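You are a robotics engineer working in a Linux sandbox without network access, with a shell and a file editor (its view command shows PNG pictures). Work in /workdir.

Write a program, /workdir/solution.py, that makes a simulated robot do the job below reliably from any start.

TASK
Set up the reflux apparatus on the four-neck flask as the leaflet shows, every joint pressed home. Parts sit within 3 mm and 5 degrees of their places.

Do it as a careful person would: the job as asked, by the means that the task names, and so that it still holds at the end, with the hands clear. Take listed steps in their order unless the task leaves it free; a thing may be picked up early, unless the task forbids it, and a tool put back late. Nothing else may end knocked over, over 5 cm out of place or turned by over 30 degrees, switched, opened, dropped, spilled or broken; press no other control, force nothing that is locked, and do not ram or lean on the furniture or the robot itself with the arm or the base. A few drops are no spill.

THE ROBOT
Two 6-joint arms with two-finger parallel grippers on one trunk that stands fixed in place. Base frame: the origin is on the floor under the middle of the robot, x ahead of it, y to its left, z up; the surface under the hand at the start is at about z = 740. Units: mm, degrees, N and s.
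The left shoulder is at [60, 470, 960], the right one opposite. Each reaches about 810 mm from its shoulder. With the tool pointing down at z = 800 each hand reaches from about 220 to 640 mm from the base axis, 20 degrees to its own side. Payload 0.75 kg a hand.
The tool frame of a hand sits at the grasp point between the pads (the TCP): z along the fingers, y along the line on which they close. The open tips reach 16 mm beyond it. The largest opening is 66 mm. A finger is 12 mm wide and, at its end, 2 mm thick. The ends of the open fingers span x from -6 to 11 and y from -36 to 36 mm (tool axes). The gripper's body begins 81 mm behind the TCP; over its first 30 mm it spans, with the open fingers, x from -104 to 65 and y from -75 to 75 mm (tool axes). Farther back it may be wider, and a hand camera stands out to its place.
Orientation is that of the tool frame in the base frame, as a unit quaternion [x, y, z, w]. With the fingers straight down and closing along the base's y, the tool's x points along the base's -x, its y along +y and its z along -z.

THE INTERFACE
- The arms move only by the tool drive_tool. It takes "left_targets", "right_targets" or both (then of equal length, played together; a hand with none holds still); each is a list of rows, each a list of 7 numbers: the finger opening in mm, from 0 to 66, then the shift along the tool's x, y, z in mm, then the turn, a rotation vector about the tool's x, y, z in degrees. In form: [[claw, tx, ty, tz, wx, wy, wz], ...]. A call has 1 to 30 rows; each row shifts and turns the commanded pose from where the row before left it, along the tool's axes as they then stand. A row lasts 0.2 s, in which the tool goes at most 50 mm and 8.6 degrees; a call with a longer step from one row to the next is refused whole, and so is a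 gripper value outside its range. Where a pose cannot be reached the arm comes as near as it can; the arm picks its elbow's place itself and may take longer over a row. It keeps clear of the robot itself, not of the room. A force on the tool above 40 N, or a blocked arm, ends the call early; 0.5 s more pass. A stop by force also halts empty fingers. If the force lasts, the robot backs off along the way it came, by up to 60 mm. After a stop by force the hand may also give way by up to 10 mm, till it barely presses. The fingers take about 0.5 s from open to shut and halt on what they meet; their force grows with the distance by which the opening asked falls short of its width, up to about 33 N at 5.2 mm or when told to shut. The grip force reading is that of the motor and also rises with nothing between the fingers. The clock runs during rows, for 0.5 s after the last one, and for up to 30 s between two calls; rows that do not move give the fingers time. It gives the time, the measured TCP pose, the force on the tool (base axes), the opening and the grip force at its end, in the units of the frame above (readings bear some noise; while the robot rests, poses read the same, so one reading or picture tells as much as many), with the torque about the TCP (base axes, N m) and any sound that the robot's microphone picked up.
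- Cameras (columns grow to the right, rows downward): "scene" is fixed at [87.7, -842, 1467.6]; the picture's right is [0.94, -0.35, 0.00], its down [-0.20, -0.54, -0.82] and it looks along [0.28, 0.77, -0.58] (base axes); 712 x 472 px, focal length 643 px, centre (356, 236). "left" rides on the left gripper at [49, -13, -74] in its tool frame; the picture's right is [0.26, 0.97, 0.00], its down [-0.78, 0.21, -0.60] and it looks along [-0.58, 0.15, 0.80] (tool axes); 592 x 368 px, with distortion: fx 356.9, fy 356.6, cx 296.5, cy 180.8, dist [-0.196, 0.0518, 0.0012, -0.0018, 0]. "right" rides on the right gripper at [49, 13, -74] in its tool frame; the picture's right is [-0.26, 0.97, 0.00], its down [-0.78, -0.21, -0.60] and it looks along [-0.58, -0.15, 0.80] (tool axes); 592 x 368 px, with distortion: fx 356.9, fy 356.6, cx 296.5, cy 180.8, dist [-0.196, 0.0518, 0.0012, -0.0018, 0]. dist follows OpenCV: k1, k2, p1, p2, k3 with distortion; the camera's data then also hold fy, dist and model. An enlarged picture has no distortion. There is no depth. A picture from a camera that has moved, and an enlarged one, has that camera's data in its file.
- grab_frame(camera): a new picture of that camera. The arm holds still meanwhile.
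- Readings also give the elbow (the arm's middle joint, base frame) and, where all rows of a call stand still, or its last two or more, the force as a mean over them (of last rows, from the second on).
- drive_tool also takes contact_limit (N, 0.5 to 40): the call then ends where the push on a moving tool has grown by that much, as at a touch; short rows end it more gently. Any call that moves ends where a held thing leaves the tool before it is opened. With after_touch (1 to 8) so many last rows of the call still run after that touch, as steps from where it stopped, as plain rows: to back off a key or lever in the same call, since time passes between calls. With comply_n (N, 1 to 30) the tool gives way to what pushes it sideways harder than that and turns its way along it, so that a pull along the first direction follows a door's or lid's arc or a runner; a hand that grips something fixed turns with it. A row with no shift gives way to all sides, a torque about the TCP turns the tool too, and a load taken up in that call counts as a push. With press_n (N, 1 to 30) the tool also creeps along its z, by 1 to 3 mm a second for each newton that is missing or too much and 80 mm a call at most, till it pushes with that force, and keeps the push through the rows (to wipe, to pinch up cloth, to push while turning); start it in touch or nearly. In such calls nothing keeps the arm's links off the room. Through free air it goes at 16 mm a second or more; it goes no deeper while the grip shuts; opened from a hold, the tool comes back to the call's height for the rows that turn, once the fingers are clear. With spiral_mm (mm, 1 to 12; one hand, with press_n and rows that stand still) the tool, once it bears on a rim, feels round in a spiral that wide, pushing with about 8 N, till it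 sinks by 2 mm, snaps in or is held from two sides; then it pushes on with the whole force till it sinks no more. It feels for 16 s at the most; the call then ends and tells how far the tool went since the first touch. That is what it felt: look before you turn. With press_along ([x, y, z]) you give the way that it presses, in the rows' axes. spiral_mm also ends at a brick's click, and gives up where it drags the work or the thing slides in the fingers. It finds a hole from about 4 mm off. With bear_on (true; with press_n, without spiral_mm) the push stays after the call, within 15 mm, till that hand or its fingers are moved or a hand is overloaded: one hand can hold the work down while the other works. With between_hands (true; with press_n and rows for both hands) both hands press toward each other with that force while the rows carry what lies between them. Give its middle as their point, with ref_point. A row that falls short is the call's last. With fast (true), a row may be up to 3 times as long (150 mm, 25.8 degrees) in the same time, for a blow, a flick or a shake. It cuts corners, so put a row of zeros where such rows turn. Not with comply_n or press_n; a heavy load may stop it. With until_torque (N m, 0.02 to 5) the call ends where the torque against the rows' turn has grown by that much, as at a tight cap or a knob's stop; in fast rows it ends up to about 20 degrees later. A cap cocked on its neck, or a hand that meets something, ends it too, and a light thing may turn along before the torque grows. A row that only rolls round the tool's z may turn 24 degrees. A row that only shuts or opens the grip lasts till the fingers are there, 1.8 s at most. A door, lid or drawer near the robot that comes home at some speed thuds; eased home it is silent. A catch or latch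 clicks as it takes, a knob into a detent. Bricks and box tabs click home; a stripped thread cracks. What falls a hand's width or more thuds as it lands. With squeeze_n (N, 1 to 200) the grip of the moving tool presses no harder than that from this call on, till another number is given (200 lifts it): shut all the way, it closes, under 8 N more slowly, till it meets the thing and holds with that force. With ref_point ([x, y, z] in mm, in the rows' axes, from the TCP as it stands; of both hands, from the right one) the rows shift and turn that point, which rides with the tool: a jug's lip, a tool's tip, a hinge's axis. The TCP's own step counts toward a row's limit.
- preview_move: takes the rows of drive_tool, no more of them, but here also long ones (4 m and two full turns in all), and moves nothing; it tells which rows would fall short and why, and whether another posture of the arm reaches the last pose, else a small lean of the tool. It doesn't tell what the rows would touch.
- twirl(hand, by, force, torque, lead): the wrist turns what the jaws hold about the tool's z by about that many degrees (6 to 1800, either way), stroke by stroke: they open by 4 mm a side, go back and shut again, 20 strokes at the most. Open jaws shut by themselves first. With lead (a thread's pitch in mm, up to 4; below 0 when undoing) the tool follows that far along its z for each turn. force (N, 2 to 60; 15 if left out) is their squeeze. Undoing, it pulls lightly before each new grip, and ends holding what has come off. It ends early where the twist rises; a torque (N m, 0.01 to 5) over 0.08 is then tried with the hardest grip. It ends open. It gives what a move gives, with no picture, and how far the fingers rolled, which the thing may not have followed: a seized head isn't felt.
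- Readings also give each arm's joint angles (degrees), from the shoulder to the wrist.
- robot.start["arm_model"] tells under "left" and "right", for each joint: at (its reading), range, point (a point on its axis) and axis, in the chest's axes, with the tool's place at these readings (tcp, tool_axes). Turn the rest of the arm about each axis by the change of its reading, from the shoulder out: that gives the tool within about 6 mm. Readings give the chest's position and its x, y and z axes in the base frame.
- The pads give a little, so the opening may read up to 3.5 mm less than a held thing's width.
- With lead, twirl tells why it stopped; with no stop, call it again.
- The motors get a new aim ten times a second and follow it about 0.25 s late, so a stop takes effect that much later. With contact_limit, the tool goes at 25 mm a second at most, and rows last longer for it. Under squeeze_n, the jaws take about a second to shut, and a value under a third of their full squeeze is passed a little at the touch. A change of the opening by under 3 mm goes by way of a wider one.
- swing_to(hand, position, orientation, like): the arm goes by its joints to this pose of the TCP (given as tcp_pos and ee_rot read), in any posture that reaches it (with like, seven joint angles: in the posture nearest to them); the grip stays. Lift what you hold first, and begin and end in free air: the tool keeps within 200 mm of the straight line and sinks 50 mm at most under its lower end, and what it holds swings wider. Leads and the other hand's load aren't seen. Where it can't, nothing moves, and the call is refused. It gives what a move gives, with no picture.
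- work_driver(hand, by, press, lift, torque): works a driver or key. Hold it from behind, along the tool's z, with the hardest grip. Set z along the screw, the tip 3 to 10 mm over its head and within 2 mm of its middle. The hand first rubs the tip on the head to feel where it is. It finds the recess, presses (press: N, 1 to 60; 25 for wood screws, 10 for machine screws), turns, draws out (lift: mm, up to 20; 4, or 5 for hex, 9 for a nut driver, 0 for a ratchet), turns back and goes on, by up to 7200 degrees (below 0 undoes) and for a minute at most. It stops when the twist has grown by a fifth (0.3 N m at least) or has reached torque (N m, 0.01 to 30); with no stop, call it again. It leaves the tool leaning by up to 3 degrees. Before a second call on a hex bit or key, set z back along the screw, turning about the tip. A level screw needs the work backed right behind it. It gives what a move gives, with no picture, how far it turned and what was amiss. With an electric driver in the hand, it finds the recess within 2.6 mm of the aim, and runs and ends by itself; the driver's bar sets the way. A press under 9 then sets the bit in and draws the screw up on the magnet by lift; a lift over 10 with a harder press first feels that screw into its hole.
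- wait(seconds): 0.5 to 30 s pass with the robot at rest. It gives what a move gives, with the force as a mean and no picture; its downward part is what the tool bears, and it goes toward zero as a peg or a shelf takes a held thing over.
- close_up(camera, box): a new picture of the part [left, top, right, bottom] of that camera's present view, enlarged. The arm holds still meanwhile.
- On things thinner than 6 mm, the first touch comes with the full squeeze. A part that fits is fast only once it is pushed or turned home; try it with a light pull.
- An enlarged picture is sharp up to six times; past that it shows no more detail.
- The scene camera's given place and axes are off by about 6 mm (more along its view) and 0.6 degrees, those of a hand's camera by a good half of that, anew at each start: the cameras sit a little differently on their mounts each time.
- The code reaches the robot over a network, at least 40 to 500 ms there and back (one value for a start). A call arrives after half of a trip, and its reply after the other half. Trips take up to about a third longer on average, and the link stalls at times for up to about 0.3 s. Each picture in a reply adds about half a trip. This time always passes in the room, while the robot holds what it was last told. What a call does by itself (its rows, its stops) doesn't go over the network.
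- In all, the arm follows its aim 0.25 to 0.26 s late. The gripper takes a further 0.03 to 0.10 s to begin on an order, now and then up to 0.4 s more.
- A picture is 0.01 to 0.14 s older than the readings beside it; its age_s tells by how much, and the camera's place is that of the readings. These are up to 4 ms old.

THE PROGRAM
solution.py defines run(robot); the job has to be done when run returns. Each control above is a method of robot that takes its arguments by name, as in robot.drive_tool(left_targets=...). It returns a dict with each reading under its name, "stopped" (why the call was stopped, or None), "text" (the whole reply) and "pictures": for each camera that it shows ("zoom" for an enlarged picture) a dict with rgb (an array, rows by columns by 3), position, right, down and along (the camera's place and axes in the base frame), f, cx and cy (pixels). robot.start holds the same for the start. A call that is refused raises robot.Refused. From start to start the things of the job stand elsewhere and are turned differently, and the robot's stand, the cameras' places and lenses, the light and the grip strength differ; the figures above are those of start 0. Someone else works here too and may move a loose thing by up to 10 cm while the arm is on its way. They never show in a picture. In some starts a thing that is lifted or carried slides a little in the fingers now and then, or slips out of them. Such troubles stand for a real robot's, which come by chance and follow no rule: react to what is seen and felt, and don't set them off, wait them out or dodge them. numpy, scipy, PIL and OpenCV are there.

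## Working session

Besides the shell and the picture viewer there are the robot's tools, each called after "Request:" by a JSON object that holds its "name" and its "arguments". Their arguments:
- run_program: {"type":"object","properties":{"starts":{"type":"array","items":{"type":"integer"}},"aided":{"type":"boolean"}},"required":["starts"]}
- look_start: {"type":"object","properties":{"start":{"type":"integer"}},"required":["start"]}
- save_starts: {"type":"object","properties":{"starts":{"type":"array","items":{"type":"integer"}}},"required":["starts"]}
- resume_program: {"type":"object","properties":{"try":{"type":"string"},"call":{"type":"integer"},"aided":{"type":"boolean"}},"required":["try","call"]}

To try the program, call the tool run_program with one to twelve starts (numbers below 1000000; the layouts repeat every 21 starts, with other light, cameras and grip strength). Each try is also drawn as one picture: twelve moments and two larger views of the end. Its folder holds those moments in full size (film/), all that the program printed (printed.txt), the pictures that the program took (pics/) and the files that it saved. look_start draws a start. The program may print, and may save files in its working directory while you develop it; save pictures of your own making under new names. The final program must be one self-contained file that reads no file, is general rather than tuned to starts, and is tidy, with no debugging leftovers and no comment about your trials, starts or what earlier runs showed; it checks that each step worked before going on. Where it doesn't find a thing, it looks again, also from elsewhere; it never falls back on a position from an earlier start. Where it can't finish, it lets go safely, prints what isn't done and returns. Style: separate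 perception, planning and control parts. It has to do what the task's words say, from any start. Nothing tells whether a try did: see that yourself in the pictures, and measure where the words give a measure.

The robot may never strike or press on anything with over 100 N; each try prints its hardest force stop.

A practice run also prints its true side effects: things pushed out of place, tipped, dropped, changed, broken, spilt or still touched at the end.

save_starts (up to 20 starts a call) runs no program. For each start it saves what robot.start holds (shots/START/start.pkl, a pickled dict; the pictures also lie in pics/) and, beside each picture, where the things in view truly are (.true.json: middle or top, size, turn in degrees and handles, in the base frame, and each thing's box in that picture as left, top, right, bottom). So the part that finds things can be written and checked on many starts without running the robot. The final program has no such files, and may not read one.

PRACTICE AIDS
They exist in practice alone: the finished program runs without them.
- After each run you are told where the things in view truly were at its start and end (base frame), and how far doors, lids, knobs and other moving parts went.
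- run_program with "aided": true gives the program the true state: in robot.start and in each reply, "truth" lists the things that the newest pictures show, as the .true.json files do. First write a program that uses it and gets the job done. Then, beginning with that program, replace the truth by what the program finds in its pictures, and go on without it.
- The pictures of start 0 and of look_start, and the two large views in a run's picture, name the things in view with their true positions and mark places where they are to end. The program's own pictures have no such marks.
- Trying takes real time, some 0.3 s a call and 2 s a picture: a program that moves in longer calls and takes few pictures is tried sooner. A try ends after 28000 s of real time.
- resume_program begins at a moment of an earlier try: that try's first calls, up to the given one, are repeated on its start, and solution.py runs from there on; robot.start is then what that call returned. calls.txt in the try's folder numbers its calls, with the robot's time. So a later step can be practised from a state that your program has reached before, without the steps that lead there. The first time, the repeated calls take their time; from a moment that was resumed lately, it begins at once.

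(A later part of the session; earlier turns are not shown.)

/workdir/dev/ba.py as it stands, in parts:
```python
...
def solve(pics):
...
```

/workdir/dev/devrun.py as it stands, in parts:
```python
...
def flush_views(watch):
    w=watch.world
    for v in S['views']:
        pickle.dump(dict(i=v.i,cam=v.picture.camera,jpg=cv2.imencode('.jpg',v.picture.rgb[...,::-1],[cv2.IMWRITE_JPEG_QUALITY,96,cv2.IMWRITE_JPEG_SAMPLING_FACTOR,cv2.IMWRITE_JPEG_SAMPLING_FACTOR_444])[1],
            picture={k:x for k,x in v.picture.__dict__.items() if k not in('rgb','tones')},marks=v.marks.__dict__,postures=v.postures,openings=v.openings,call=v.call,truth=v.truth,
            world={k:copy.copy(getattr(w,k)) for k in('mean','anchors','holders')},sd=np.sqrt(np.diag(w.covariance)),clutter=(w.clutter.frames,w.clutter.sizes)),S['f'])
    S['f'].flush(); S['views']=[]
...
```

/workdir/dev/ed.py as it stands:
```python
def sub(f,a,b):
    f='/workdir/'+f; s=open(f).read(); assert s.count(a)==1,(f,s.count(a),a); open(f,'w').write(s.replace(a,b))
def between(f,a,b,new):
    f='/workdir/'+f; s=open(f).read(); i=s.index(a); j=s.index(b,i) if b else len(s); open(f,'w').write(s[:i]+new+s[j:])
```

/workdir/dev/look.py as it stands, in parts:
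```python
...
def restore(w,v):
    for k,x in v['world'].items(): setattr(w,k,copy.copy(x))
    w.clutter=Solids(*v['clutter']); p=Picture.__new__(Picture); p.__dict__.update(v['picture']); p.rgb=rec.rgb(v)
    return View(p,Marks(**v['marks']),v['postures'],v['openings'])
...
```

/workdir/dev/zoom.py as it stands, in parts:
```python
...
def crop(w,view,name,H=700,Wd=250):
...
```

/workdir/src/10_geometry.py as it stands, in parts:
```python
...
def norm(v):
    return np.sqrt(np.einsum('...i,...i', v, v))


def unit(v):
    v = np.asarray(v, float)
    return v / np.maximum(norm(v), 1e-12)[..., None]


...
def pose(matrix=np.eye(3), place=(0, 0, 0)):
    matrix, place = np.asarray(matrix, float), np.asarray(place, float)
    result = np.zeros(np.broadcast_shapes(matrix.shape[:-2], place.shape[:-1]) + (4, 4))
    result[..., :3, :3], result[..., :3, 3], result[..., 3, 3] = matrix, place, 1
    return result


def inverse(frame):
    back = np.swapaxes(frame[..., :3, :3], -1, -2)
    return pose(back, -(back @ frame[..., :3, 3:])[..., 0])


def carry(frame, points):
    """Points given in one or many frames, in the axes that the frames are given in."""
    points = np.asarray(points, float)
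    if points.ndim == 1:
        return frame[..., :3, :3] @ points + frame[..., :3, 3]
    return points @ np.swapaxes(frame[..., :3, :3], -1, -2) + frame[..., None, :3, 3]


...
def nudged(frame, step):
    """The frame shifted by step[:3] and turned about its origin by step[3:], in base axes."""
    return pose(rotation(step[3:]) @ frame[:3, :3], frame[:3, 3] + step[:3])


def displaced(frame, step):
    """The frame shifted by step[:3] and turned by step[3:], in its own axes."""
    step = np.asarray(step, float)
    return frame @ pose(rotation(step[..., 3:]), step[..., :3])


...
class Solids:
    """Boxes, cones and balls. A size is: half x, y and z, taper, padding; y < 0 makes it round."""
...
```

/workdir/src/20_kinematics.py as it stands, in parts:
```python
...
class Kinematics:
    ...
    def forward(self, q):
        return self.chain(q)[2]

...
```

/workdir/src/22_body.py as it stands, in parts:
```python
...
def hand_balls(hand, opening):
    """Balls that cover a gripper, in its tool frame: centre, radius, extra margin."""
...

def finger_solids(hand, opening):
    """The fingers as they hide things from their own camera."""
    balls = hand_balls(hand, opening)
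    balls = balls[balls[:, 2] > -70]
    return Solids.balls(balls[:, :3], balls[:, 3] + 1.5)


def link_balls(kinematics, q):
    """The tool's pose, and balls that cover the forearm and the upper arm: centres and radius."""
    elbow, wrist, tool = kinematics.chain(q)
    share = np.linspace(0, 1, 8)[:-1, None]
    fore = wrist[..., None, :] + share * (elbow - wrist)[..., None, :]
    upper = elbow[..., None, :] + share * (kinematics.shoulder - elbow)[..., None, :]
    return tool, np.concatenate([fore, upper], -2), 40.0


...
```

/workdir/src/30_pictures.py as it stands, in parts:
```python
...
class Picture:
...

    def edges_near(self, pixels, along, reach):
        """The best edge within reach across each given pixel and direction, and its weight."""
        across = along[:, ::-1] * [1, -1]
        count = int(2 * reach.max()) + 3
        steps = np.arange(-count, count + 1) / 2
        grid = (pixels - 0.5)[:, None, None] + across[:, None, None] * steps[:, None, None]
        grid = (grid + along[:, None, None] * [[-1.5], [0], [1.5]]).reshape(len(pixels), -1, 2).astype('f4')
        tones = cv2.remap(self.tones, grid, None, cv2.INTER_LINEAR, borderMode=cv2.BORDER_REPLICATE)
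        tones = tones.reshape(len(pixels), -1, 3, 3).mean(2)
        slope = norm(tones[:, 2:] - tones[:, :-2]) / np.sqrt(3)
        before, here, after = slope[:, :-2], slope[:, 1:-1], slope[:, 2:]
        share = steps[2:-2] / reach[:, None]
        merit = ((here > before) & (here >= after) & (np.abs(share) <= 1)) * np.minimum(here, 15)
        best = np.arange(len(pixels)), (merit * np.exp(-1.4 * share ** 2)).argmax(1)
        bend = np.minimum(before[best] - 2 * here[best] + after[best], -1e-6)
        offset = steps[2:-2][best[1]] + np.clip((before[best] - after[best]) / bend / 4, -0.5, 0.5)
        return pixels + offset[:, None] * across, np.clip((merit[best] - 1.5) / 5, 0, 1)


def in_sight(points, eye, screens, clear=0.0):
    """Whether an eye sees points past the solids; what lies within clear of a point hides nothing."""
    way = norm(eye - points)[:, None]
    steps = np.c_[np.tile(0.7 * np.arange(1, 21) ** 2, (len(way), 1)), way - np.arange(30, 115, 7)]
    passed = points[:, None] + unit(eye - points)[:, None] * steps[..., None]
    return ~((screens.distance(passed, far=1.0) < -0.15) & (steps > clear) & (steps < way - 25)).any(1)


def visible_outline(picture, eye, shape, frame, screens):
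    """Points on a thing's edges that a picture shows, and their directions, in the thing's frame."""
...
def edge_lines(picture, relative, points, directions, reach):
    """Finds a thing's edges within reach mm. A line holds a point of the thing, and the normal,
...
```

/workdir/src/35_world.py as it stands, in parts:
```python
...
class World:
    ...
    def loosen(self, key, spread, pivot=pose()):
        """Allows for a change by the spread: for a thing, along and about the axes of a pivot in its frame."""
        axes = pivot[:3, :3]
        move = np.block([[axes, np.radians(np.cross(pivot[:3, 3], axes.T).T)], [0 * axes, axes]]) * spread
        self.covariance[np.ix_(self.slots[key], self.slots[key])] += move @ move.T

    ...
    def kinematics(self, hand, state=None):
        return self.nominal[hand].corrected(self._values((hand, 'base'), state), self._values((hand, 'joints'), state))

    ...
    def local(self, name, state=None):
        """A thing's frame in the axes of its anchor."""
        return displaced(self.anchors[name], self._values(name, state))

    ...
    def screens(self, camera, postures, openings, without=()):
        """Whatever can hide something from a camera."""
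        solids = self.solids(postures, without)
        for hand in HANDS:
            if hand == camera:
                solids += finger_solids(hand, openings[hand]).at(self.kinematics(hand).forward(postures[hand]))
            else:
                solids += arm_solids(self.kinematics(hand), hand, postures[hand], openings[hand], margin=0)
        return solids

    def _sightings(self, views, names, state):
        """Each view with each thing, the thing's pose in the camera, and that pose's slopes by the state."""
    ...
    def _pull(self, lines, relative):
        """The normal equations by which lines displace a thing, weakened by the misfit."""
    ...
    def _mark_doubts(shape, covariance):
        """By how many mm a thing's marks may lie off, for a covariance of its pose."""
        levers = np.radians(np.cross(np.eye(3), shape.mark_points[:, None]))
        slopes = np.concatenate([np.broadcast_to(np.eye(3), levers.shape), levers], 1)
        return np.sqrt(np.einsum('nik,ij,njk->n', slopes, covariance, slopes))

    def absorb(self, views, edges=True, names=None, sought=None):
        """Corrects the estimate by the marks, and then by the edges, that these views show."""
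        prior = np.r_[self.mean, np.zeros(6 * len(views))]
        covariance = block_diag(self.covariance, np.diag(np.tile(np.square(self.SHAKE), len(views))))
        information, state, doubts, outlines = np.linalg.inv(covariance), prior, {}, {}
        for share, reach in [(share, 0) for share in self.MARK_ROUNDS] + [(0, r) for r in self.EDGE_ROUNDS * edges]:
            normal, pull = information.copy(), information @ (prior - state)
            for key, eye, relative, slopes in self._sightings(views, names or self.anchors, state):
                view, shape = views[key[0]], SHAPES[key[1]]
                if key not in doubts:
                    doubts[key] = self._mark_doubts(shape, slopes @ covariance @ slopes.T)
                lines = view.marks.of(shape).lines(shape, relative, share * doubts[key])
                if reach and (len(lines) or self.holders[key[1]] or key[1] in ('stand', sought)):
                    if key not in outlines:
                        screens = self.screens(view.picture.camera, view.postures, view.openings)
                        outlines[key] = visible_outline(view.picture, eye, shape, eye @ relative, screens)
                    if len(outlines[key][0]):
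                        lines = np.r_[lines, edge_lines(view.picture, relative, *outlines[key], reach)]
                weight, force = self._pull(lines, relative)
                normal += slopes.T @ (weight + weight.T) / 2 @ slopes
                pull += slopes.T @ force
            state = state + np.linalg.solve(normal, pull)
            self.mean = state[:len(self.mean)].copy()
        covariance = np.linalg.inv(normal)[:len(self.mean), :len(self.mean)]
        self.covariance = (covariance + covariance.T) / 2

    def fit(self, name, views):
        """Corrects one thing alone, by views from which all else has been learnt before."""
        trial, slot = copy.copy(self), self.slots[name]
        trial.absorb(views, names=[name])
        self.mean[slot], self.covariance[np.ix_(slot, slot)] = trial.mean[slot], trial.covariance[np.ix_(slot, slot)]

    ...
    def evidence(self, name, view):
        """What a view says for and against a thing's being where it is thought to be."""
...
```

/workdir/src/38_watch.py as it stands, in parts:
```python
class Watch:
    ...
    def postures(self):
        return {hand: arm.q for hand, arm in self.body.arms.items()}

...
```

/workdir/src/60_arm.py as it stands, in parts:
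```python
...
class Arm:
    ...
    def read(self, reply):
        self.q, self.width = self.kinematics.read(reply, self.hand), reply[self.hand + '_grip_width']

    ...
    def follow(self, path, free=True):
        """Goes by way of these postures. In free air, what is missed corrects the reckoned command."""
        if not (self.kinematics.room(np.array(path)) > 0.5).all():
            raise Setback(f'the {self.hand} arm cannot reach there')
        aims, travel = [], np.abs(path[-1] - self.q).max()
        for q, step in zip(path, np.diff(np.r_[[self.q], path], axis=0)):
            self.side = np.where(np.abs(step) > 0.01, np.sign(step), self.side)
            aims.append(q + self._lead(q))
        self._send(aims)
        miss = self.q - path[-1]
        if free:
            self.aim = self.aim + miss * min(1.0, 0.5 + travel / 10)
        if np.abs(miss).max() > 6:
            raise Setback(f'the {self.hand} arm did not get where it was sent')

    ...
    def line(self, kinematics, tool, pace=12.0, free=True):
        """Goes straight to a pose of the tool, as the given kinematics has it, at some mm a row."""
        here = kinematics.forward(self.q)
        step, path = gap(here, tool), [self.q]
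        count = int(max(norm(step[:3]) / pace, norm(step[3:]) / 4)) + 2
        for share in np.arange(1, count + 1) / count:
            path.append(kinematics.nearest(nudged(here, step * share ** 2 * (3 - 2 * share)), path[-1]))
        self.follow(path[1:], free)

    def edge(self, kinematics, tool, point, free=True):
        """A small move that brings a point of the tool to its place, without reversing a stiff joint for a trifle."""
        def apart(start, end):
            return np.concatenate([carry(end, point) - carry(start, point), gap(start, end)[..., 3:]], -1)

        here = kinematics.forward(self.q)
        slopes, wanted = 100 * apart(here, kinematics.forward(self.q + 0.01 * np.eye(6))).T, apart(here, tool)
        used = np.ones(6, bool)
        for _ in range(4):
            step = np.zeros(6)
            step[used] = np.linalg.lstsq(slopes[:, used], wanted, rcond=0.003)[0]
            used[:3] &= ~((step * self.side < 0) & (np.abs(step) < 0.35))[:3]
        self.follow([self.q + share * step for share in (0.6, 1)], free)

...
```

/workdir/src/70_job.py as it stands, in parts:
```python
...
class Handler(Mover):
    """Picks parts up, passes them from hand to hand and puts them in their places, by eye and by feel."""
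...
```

View /workdir/tmp/v.png

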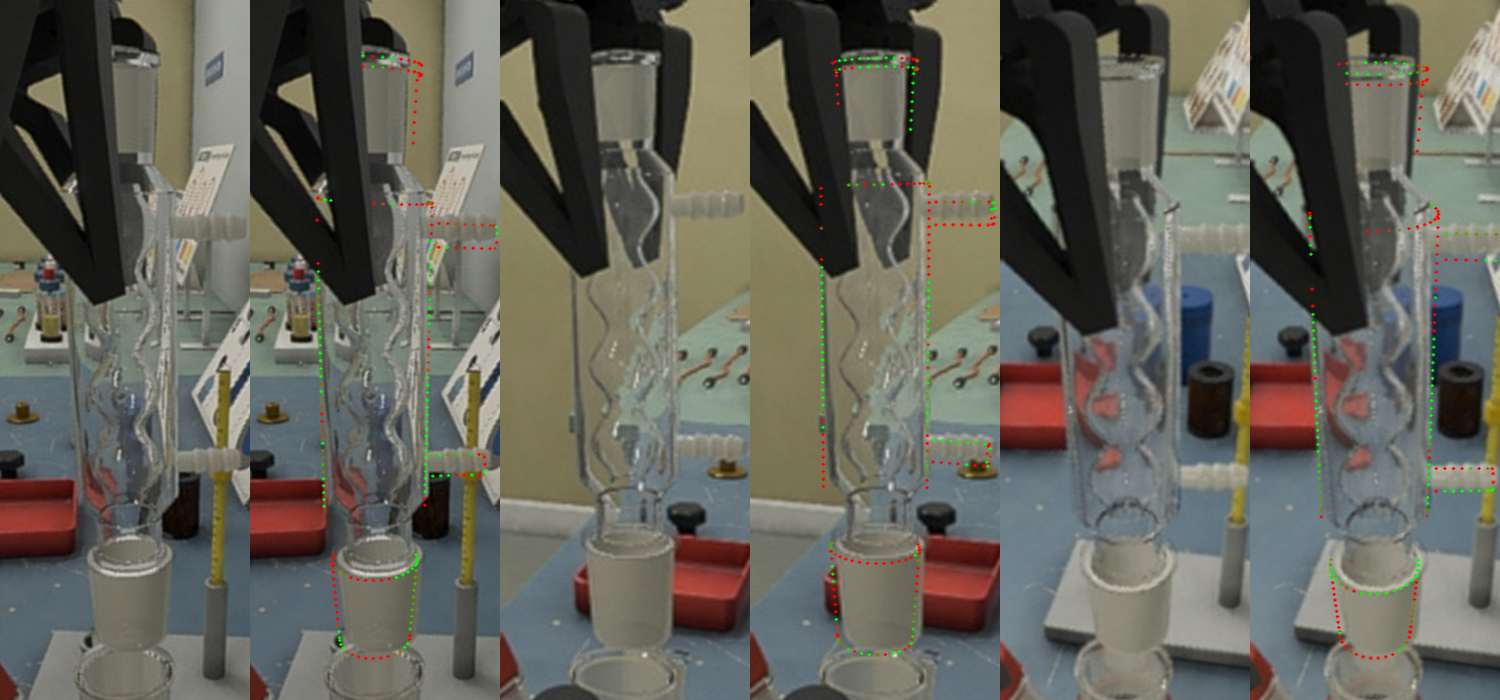

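```bash
cd /workdir; . env.sh; cat tmp/b.log
python3 - <<'E'
import sys; sys.path.insert(0,'dev')
from ed import *
between('src/30_pictures.py','    def edges_near(','def in_sight(','''    def profiles(self, pixels, along, steps):
        """The slopes of the picture across each given pixel and direction, at evenly spaced steps."""
        grid = (pixels - 0.5)[:, None, None] + (along[:, ::-1] * [1, -1])[:, None, None] * steps[:, None, None]
        grid = (grid + along[:, None, None] * [[-1.5], [0], [1.5]]).reshape(len(pixels), -1, 2).astype('f4')
        tones = cv2.remap(self.tones, grid, None, cv2.INTER_LINEAR, borderMode=cv2.BORDER_REPLICATE)
        return norm(np.gradient(tones.reshape(len(pixels), -1, 3, 3).mean(2), steps, axis=1)) / np.sqrt(3)

    def edges_near(self, pixels, along, reach):
        """The best edge within reach across each given pixel and direction, and how clear it is."""
        steps = np.arange(-int(2 * reach.max()) - 3, int(2 * reach.max()) + 4) / 2
        slope, share = self.profiles(pixels, along, steps), steps / reach[:, None]
        merit = crests(slope) * (np.abs(share) <= 1)
        row, best = np.arange(len(pixels)), (merit * np.exp(-1.4 * share ** 2))[:, 1:-1].argmax(1) + 1
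        before, here, after = (slope[row, best + k] for k in (-1, 0, 1))
        offset = steps[best] + np.clip((before - after) / np.minimum(before - 2 * here + after, -1e-6) / 4, -0.5, 0.5)
        return pixels + offset[:, None] * along[:, ::-1] * [1, -1], clarity_of(merit[row, best])


def crests(slopes):
    """Rows of slopes with only their peaks left."""
    return np.minimum(slopes, 15) * (slopes > np.roll(slopes, 1, 1)) * (slopes >= np.roll(slopes, -1, 1))


def clarity_of(slope):
    return np.clip((slope - 1.5) / 5, 0, 1)


''')
sub('src/30_pictures.py','np.arange(1, 21) ** 2','np.arange(1, 27) ** 2')
open('src/30_pictures.py','a').write('''

class EdgeMap:
    """The edges that a picture has on both sides of a thing's outline, for trying many poses at little cost."""

    REACH = 14.0    # mm
    BINS = 141

    def __init__(self, picture, relative, points, directions):
        seen = carry(relative, points)
        pixels, scale = picture.pixels(seen), picture.focal[0] / seen[:, 2:]
        along = unit(picture.pixels(seen + 0.1 * directions @ relative[:3, :3].T) - pixels)
        moved = picture.pixels(carry(displaced(relative, 0.1 * np.eye(6)), points)) - pixels
        self.slopes = 10 * (moved * along[:, ::-1] * [1, -1]).sum(-1) / scale.T
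        steps = np.arange(-int(2 * self.REACH * scale.max()), int(2 * self.REACH * scale.max()) + 1) / 2
        clarity = clarity_of(crests(picture.profiles(pixels, along, steps))).astype('f4')
        row, step = np.nonzero(clarity)
        bins = np.rint((steps[step] / scale[row, 0] / self.REACH + 1) * (self.BINS // 2)).astype(int)
        self.edges = np.zeros((len(points), self.BINS + 2), 'f4')
        np.maximum.at(self.edges, (row, np.clip(bins, -1, self.BINS) + 1), clarity[row, step])

    def merits(self, moves, slack):
        """How many points of the outline come within slack mm of an edge, for moves of the thing in its own axes."""
        pitch = self.REACH / (self.BINS // 2)
        near = np.zeros_like(self.edges)
        for shift in range(-int(2 * slack / pitch), int(2 * slack / pitch) + 1):
            near = np.maximum(near, np.roll(self.edges, shift, 1) * np.float32(np.exp(-0.5 * (shift * pitch / slack) ** 2)))
        near -= near.mean(1, keepdims=True)
        near[:, [0, -1]] = 0
        bins = np.clip(np.rint((moves @ self.slopes) / pitch).astype(int) + self.BINS // 2 + 1, 0, self.BINS + 1)
        return near[np.arange(len(near)), bins].sum(1)
''')
between('src/22_body.py','def finger_solids(','def link_balls(','''def finger_solids(hand, opening):
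    """The fingers as they hide things from a camera."""
    balls = hand_balls(hand, opening)
    balls = balls[balls[:, 2] > -70]
    return Solids.balls(balls[:, :3], balls[:, 3] + 1.5)


def gripper_solids(hand, opening):
    """A whole gripper as it hides things from another camera."""
    centres = [(0, 0, -84), (-72, 0, -111), (45, 0, -84), (-5, 0, -150)]
    sizes = [(24, 78, 20, 0, 0), (55, 38, 28, 0, 0), (25, 32, 20, 0, 0), (42, -1, 60, 0, 0)]
    return finger_solids(hand, opening) + Solids(pose(place=centres), sizes)


''')
between('src/35_world.py','''            if hand == camera:
''','        return solids','''            tool, links, radius = link_balls(self.kinematics(hand), postures[hand])
            solids += (finger_solids if hand == camera else gripper_solids)(hand, openings[hand]).at(tool)
            solids += Solids.balls(links, np.full(len(links), radius))
''')
between('src/35_world.py','    def absorb(','    def fit(','''    def _outline(self, view, eye, name, relative):
        screens = self.screens(view.picture.camera, view.postures, view.openings)
        return visible_outline(view.picture, eye, SHAPES[name], eye @ relative, screens)

    def _grope(self, name, views, state, spread, normal):
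        """The change of a thing's estimate, within a spread, that lays its outline best on the views' edges."""
        maps, slot, rng = [], self.slots[name], np.random.default_rng(0)
        for (i, _), eye, relative, slopes in self._sightings(views, [name], state):
            outline = self._outline(views[i], eye, name, relative)
            if len(outline[0]) > 5:
                maps.append((EdgeMap(views[i].picture, relative, *outline), slopes[:, slot].T))
        changes, axes = np.zeros((1, 6)), np.linalg.cholesky(spread).T
        for slack, width in ((1.2, 1.6), (0.8, 0.5), (0.6, 0.2), (0.5, 0.08)):
            scatter = rng.normal(size=(1500, 6)) @ axes * width * rng.uniform(0.3, 1, (1500, 1))
            changes = np.r_[changes, changes[rng.integers(len(changes), size=len(scatter))] + scatter]
            merits = sum(edges.merits(changes @ slopes, slack) for edges, slopes in maps)
            merits = merits / 3 - 3 * np.log1p(((changes @ normal) * changes).sum(1) / 6)
            changes = changes[np.argsort(-merits)[:25]]
        return changes[0]

    def absorb(self, views, edges=True, names=None, sought=None):
        """Corrects the estimate by the marks, and then by the edges, that these views show."""
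        prior = np.r_[self.mean, np.zeros(6 * len(views))]
        covariance = block_diag(self.covariance, np.diag(np.tile(np.square(self.SHAKE), len(views))))
        information, state, doubts, outlines = np.linalg.inv(covariance), prior.copy(), {}, {}
        for share, reach in [(share, 0) for share in self.MARK_ROUNDS] + [(0, r) for r in self.EDGE_ROUNDS * edges]:
            normal, pull = information.copy(), information @ (prior - state)
            for key, eye, relative, slopes in self._sightings(views, names or self.anchors, state):
                view, name, shape = views[key[0]], key[1], SHAPES[key[1]]
                if key not in doubts:
                    doubts[key] = self._mark_doubts(shape, slopes @ covariance @ slopes.T)
                lines = view.marks.of(shape).lines(shape, relative, share * doubts[key])
                if reach and (len(lines) or self.holders[name] or name in ('stand', sought)):
                    if key not in outlines:
                        outlines[key] = self._outline(view, eye, name, relative)
                    if len(outlines[key][0]):
                        lines = np.r_[lines, edge_lines(view.picture, relative, *outlines[key], reach)]
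                weight, force = self._pull(lines, relative)
                normal += slopes.T @ (weight + weight.T) / 2 @ slopes
                pull += slopes.T @ force
            state += np.linalg.solve(normal, pull)
            self.mean = state[:len(self.mean)].copy()
            if sought and share == reach == 0:
                block = np.ix_(self.slots[sought], self.slots[sought])
                state[self.slots[sought]] += self._grope(sought, views, state, np.linalg.inv(information[block]), normal[block])
                self.mean = state[:len(self.mean)].copy()
        covariance = np.linalg.inv(normal)[:len(self.mean), :len(self.mean)]
        self.covariance = (covariance + covariance.T) / 2

''')
sub('src/35_world.py','trial.absorb(views, names=[name])','trial.absorb(views, names=[name], sought=name)')
sub('src/60_arm.py',"""            self.side = np.where(np.abs(step) > 0.01, np.sign(step), self.side)
""","""            self.side = np.where(np.abs(step) > 0.004, np.sign(step), 0)
""")
sub('src/60_arm.py',"used[:3] &= ~((step * self.side < 0) & (np.abs(step) < 0.35))[:3]","used[:3] &= (np.abs(step) > np.where(step * self.side > 0, 0.05, 0.15))[:3]")
sub('src/60_arm.py',"""            here = kinematics.forward(self.q)
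            if norm(carry(here, point) - carry(tool, point)) < 0.8 + 0.08 * attempt:
                return
            self.edge(kinematics, nudged(here, 0.75 * gap(here, tool)), point)
""","""            if norm(carry(kinematics.forward(self.q), point) - carry(tool, point)) < 0.9 + 0.1 * attempt:
                return
            self.edge(kinematics, tool, point)
""")
sub('dev/devrun.py',"sd=np.sqrt(np.diag(w.covariance)),","sd=np.sqrt(np.diag(w.covariance)),cov=w.covariance.copy(),")
E
cat > tmp/tr.py <<'E'
import sys; sys.path.insert(0,'/workdir/dev')
from zoom import *
w,V=read(glob.glob('/workdir/runs/'+sys.argv[1]+'*')[0]); n=[k for k in SHAPES if k.startswith(sys.argv[2])][0]; ids=[int(i) for i in sys.argv[4:]]
views=[restore(w,V[i]) for i in ids]; restore(w,V[ids[0]]); w.covariance=V[ids[0]].get('cov',np.diag((V[ids[0]]['sd']*.3)**2)).copy()
hold=inverse(w.local(n)); F0=w.local(n)
w.loosen(n,Handler.SLID[int(sys.argv[3])],pose(hold[:3,:3],carry(hold,8*UP)[2]*UP)); t=time.process_time(); w.absorb(views,sought=n); print(time.process_time()-t,gap(F0,w.local(n)))
print(*['%d/%d/%d %d:%.2f;'%(*astuple(e)[:4],e.fidelity) for v in views for e in [w.evidence(n,v)]])
cv2.imwrite('/workdir/tmp/v.png',np.hstack([crop(w,v,n,700 if SHAPES[n].length>100 else 350) for v in views[-3:]]))
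E
for k in 0 1; do python3 tmp/tr.py 026_start1013 cond $k 58 59;  python3 tmp/tr.py 026_start1013 cond $k 60 61 62 63; python3 tmp/tr.py 026_start1011 cond $k 54 55;  python3 tmp/tr.py 026_start1011 cond $k 54 55 56 57; done
```

```text
1830 68
/workdir/dev/train.py:35: RuntimeWarning: overflow encountered in exp
  m=cv2.dilate(z,np.ones((3,3),'u1')); i,j,l=np.nonzero((z==m)&(z>thr)); p=np.pad(1/(1+np.exp(-z)),((2,2),(2,2),(0,0))); o=np.arange(-2,3); w=p[i[:,None,None]+2+o[:,None],j[:,None,None]+2+o,l[:,None,None]]**2
1001 115 0.801 recall 0.433 median 2.08 p90 4.41 false/pic 8.06
0.331781239 [-1.79 -0.2   1.81 -0.05  0.51  0.14]
5/2/3 157:0.60; 7/2/3 234:0.69;
0.79629068 [-7.98 -0.43  0.76  0.09 -1.85  0.26]
5/0/1 161:0.62; 7/4/1 250:0.55; 7/0/1 197:0.55; 7/1/1 205:0.55;
0.360767117 [-1.73  0.13 -0.27 -0.22 -0.3  -0.48]
4/1/0 113:0.80; 0/0/0 55:0.41;
0.838175071 [-2.63  0.08 -0.56  0.04 -1.37  0.19]
4/1/0 111:0.79; 0/0/0 47:0.37; 6/0/0 209:0.71; 7/0/0 227:0.80;
0.33462992500000005 [-6.54 -4.86  2.06 -0.51 -0.71  3.27]
5/3/2 153:0.76; 7/5/1 234:0.87;
0.866619856 [-10.9   -2.82   0.81   1.1   -2.09   0.6 ]
5/0/1 155:0.81; 7/4/1 248:0.79; 7/1/0 195:0.52; 6/1/0 202:0.70;
0.441710595 [-4.09  2.08  1.56 -0.48 -0.83  0.64]
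4/1/0 123:0.81; 0/0/0 50:0.31;
0.8525176659999999 [-2.63  0.15 -0.69  0.12 -1.43  0.48]
4/1/0 111:0.78; 0/0/0 45:0.39; 6/0/0 208:0.71; 7/0/0 227:0.78;
```

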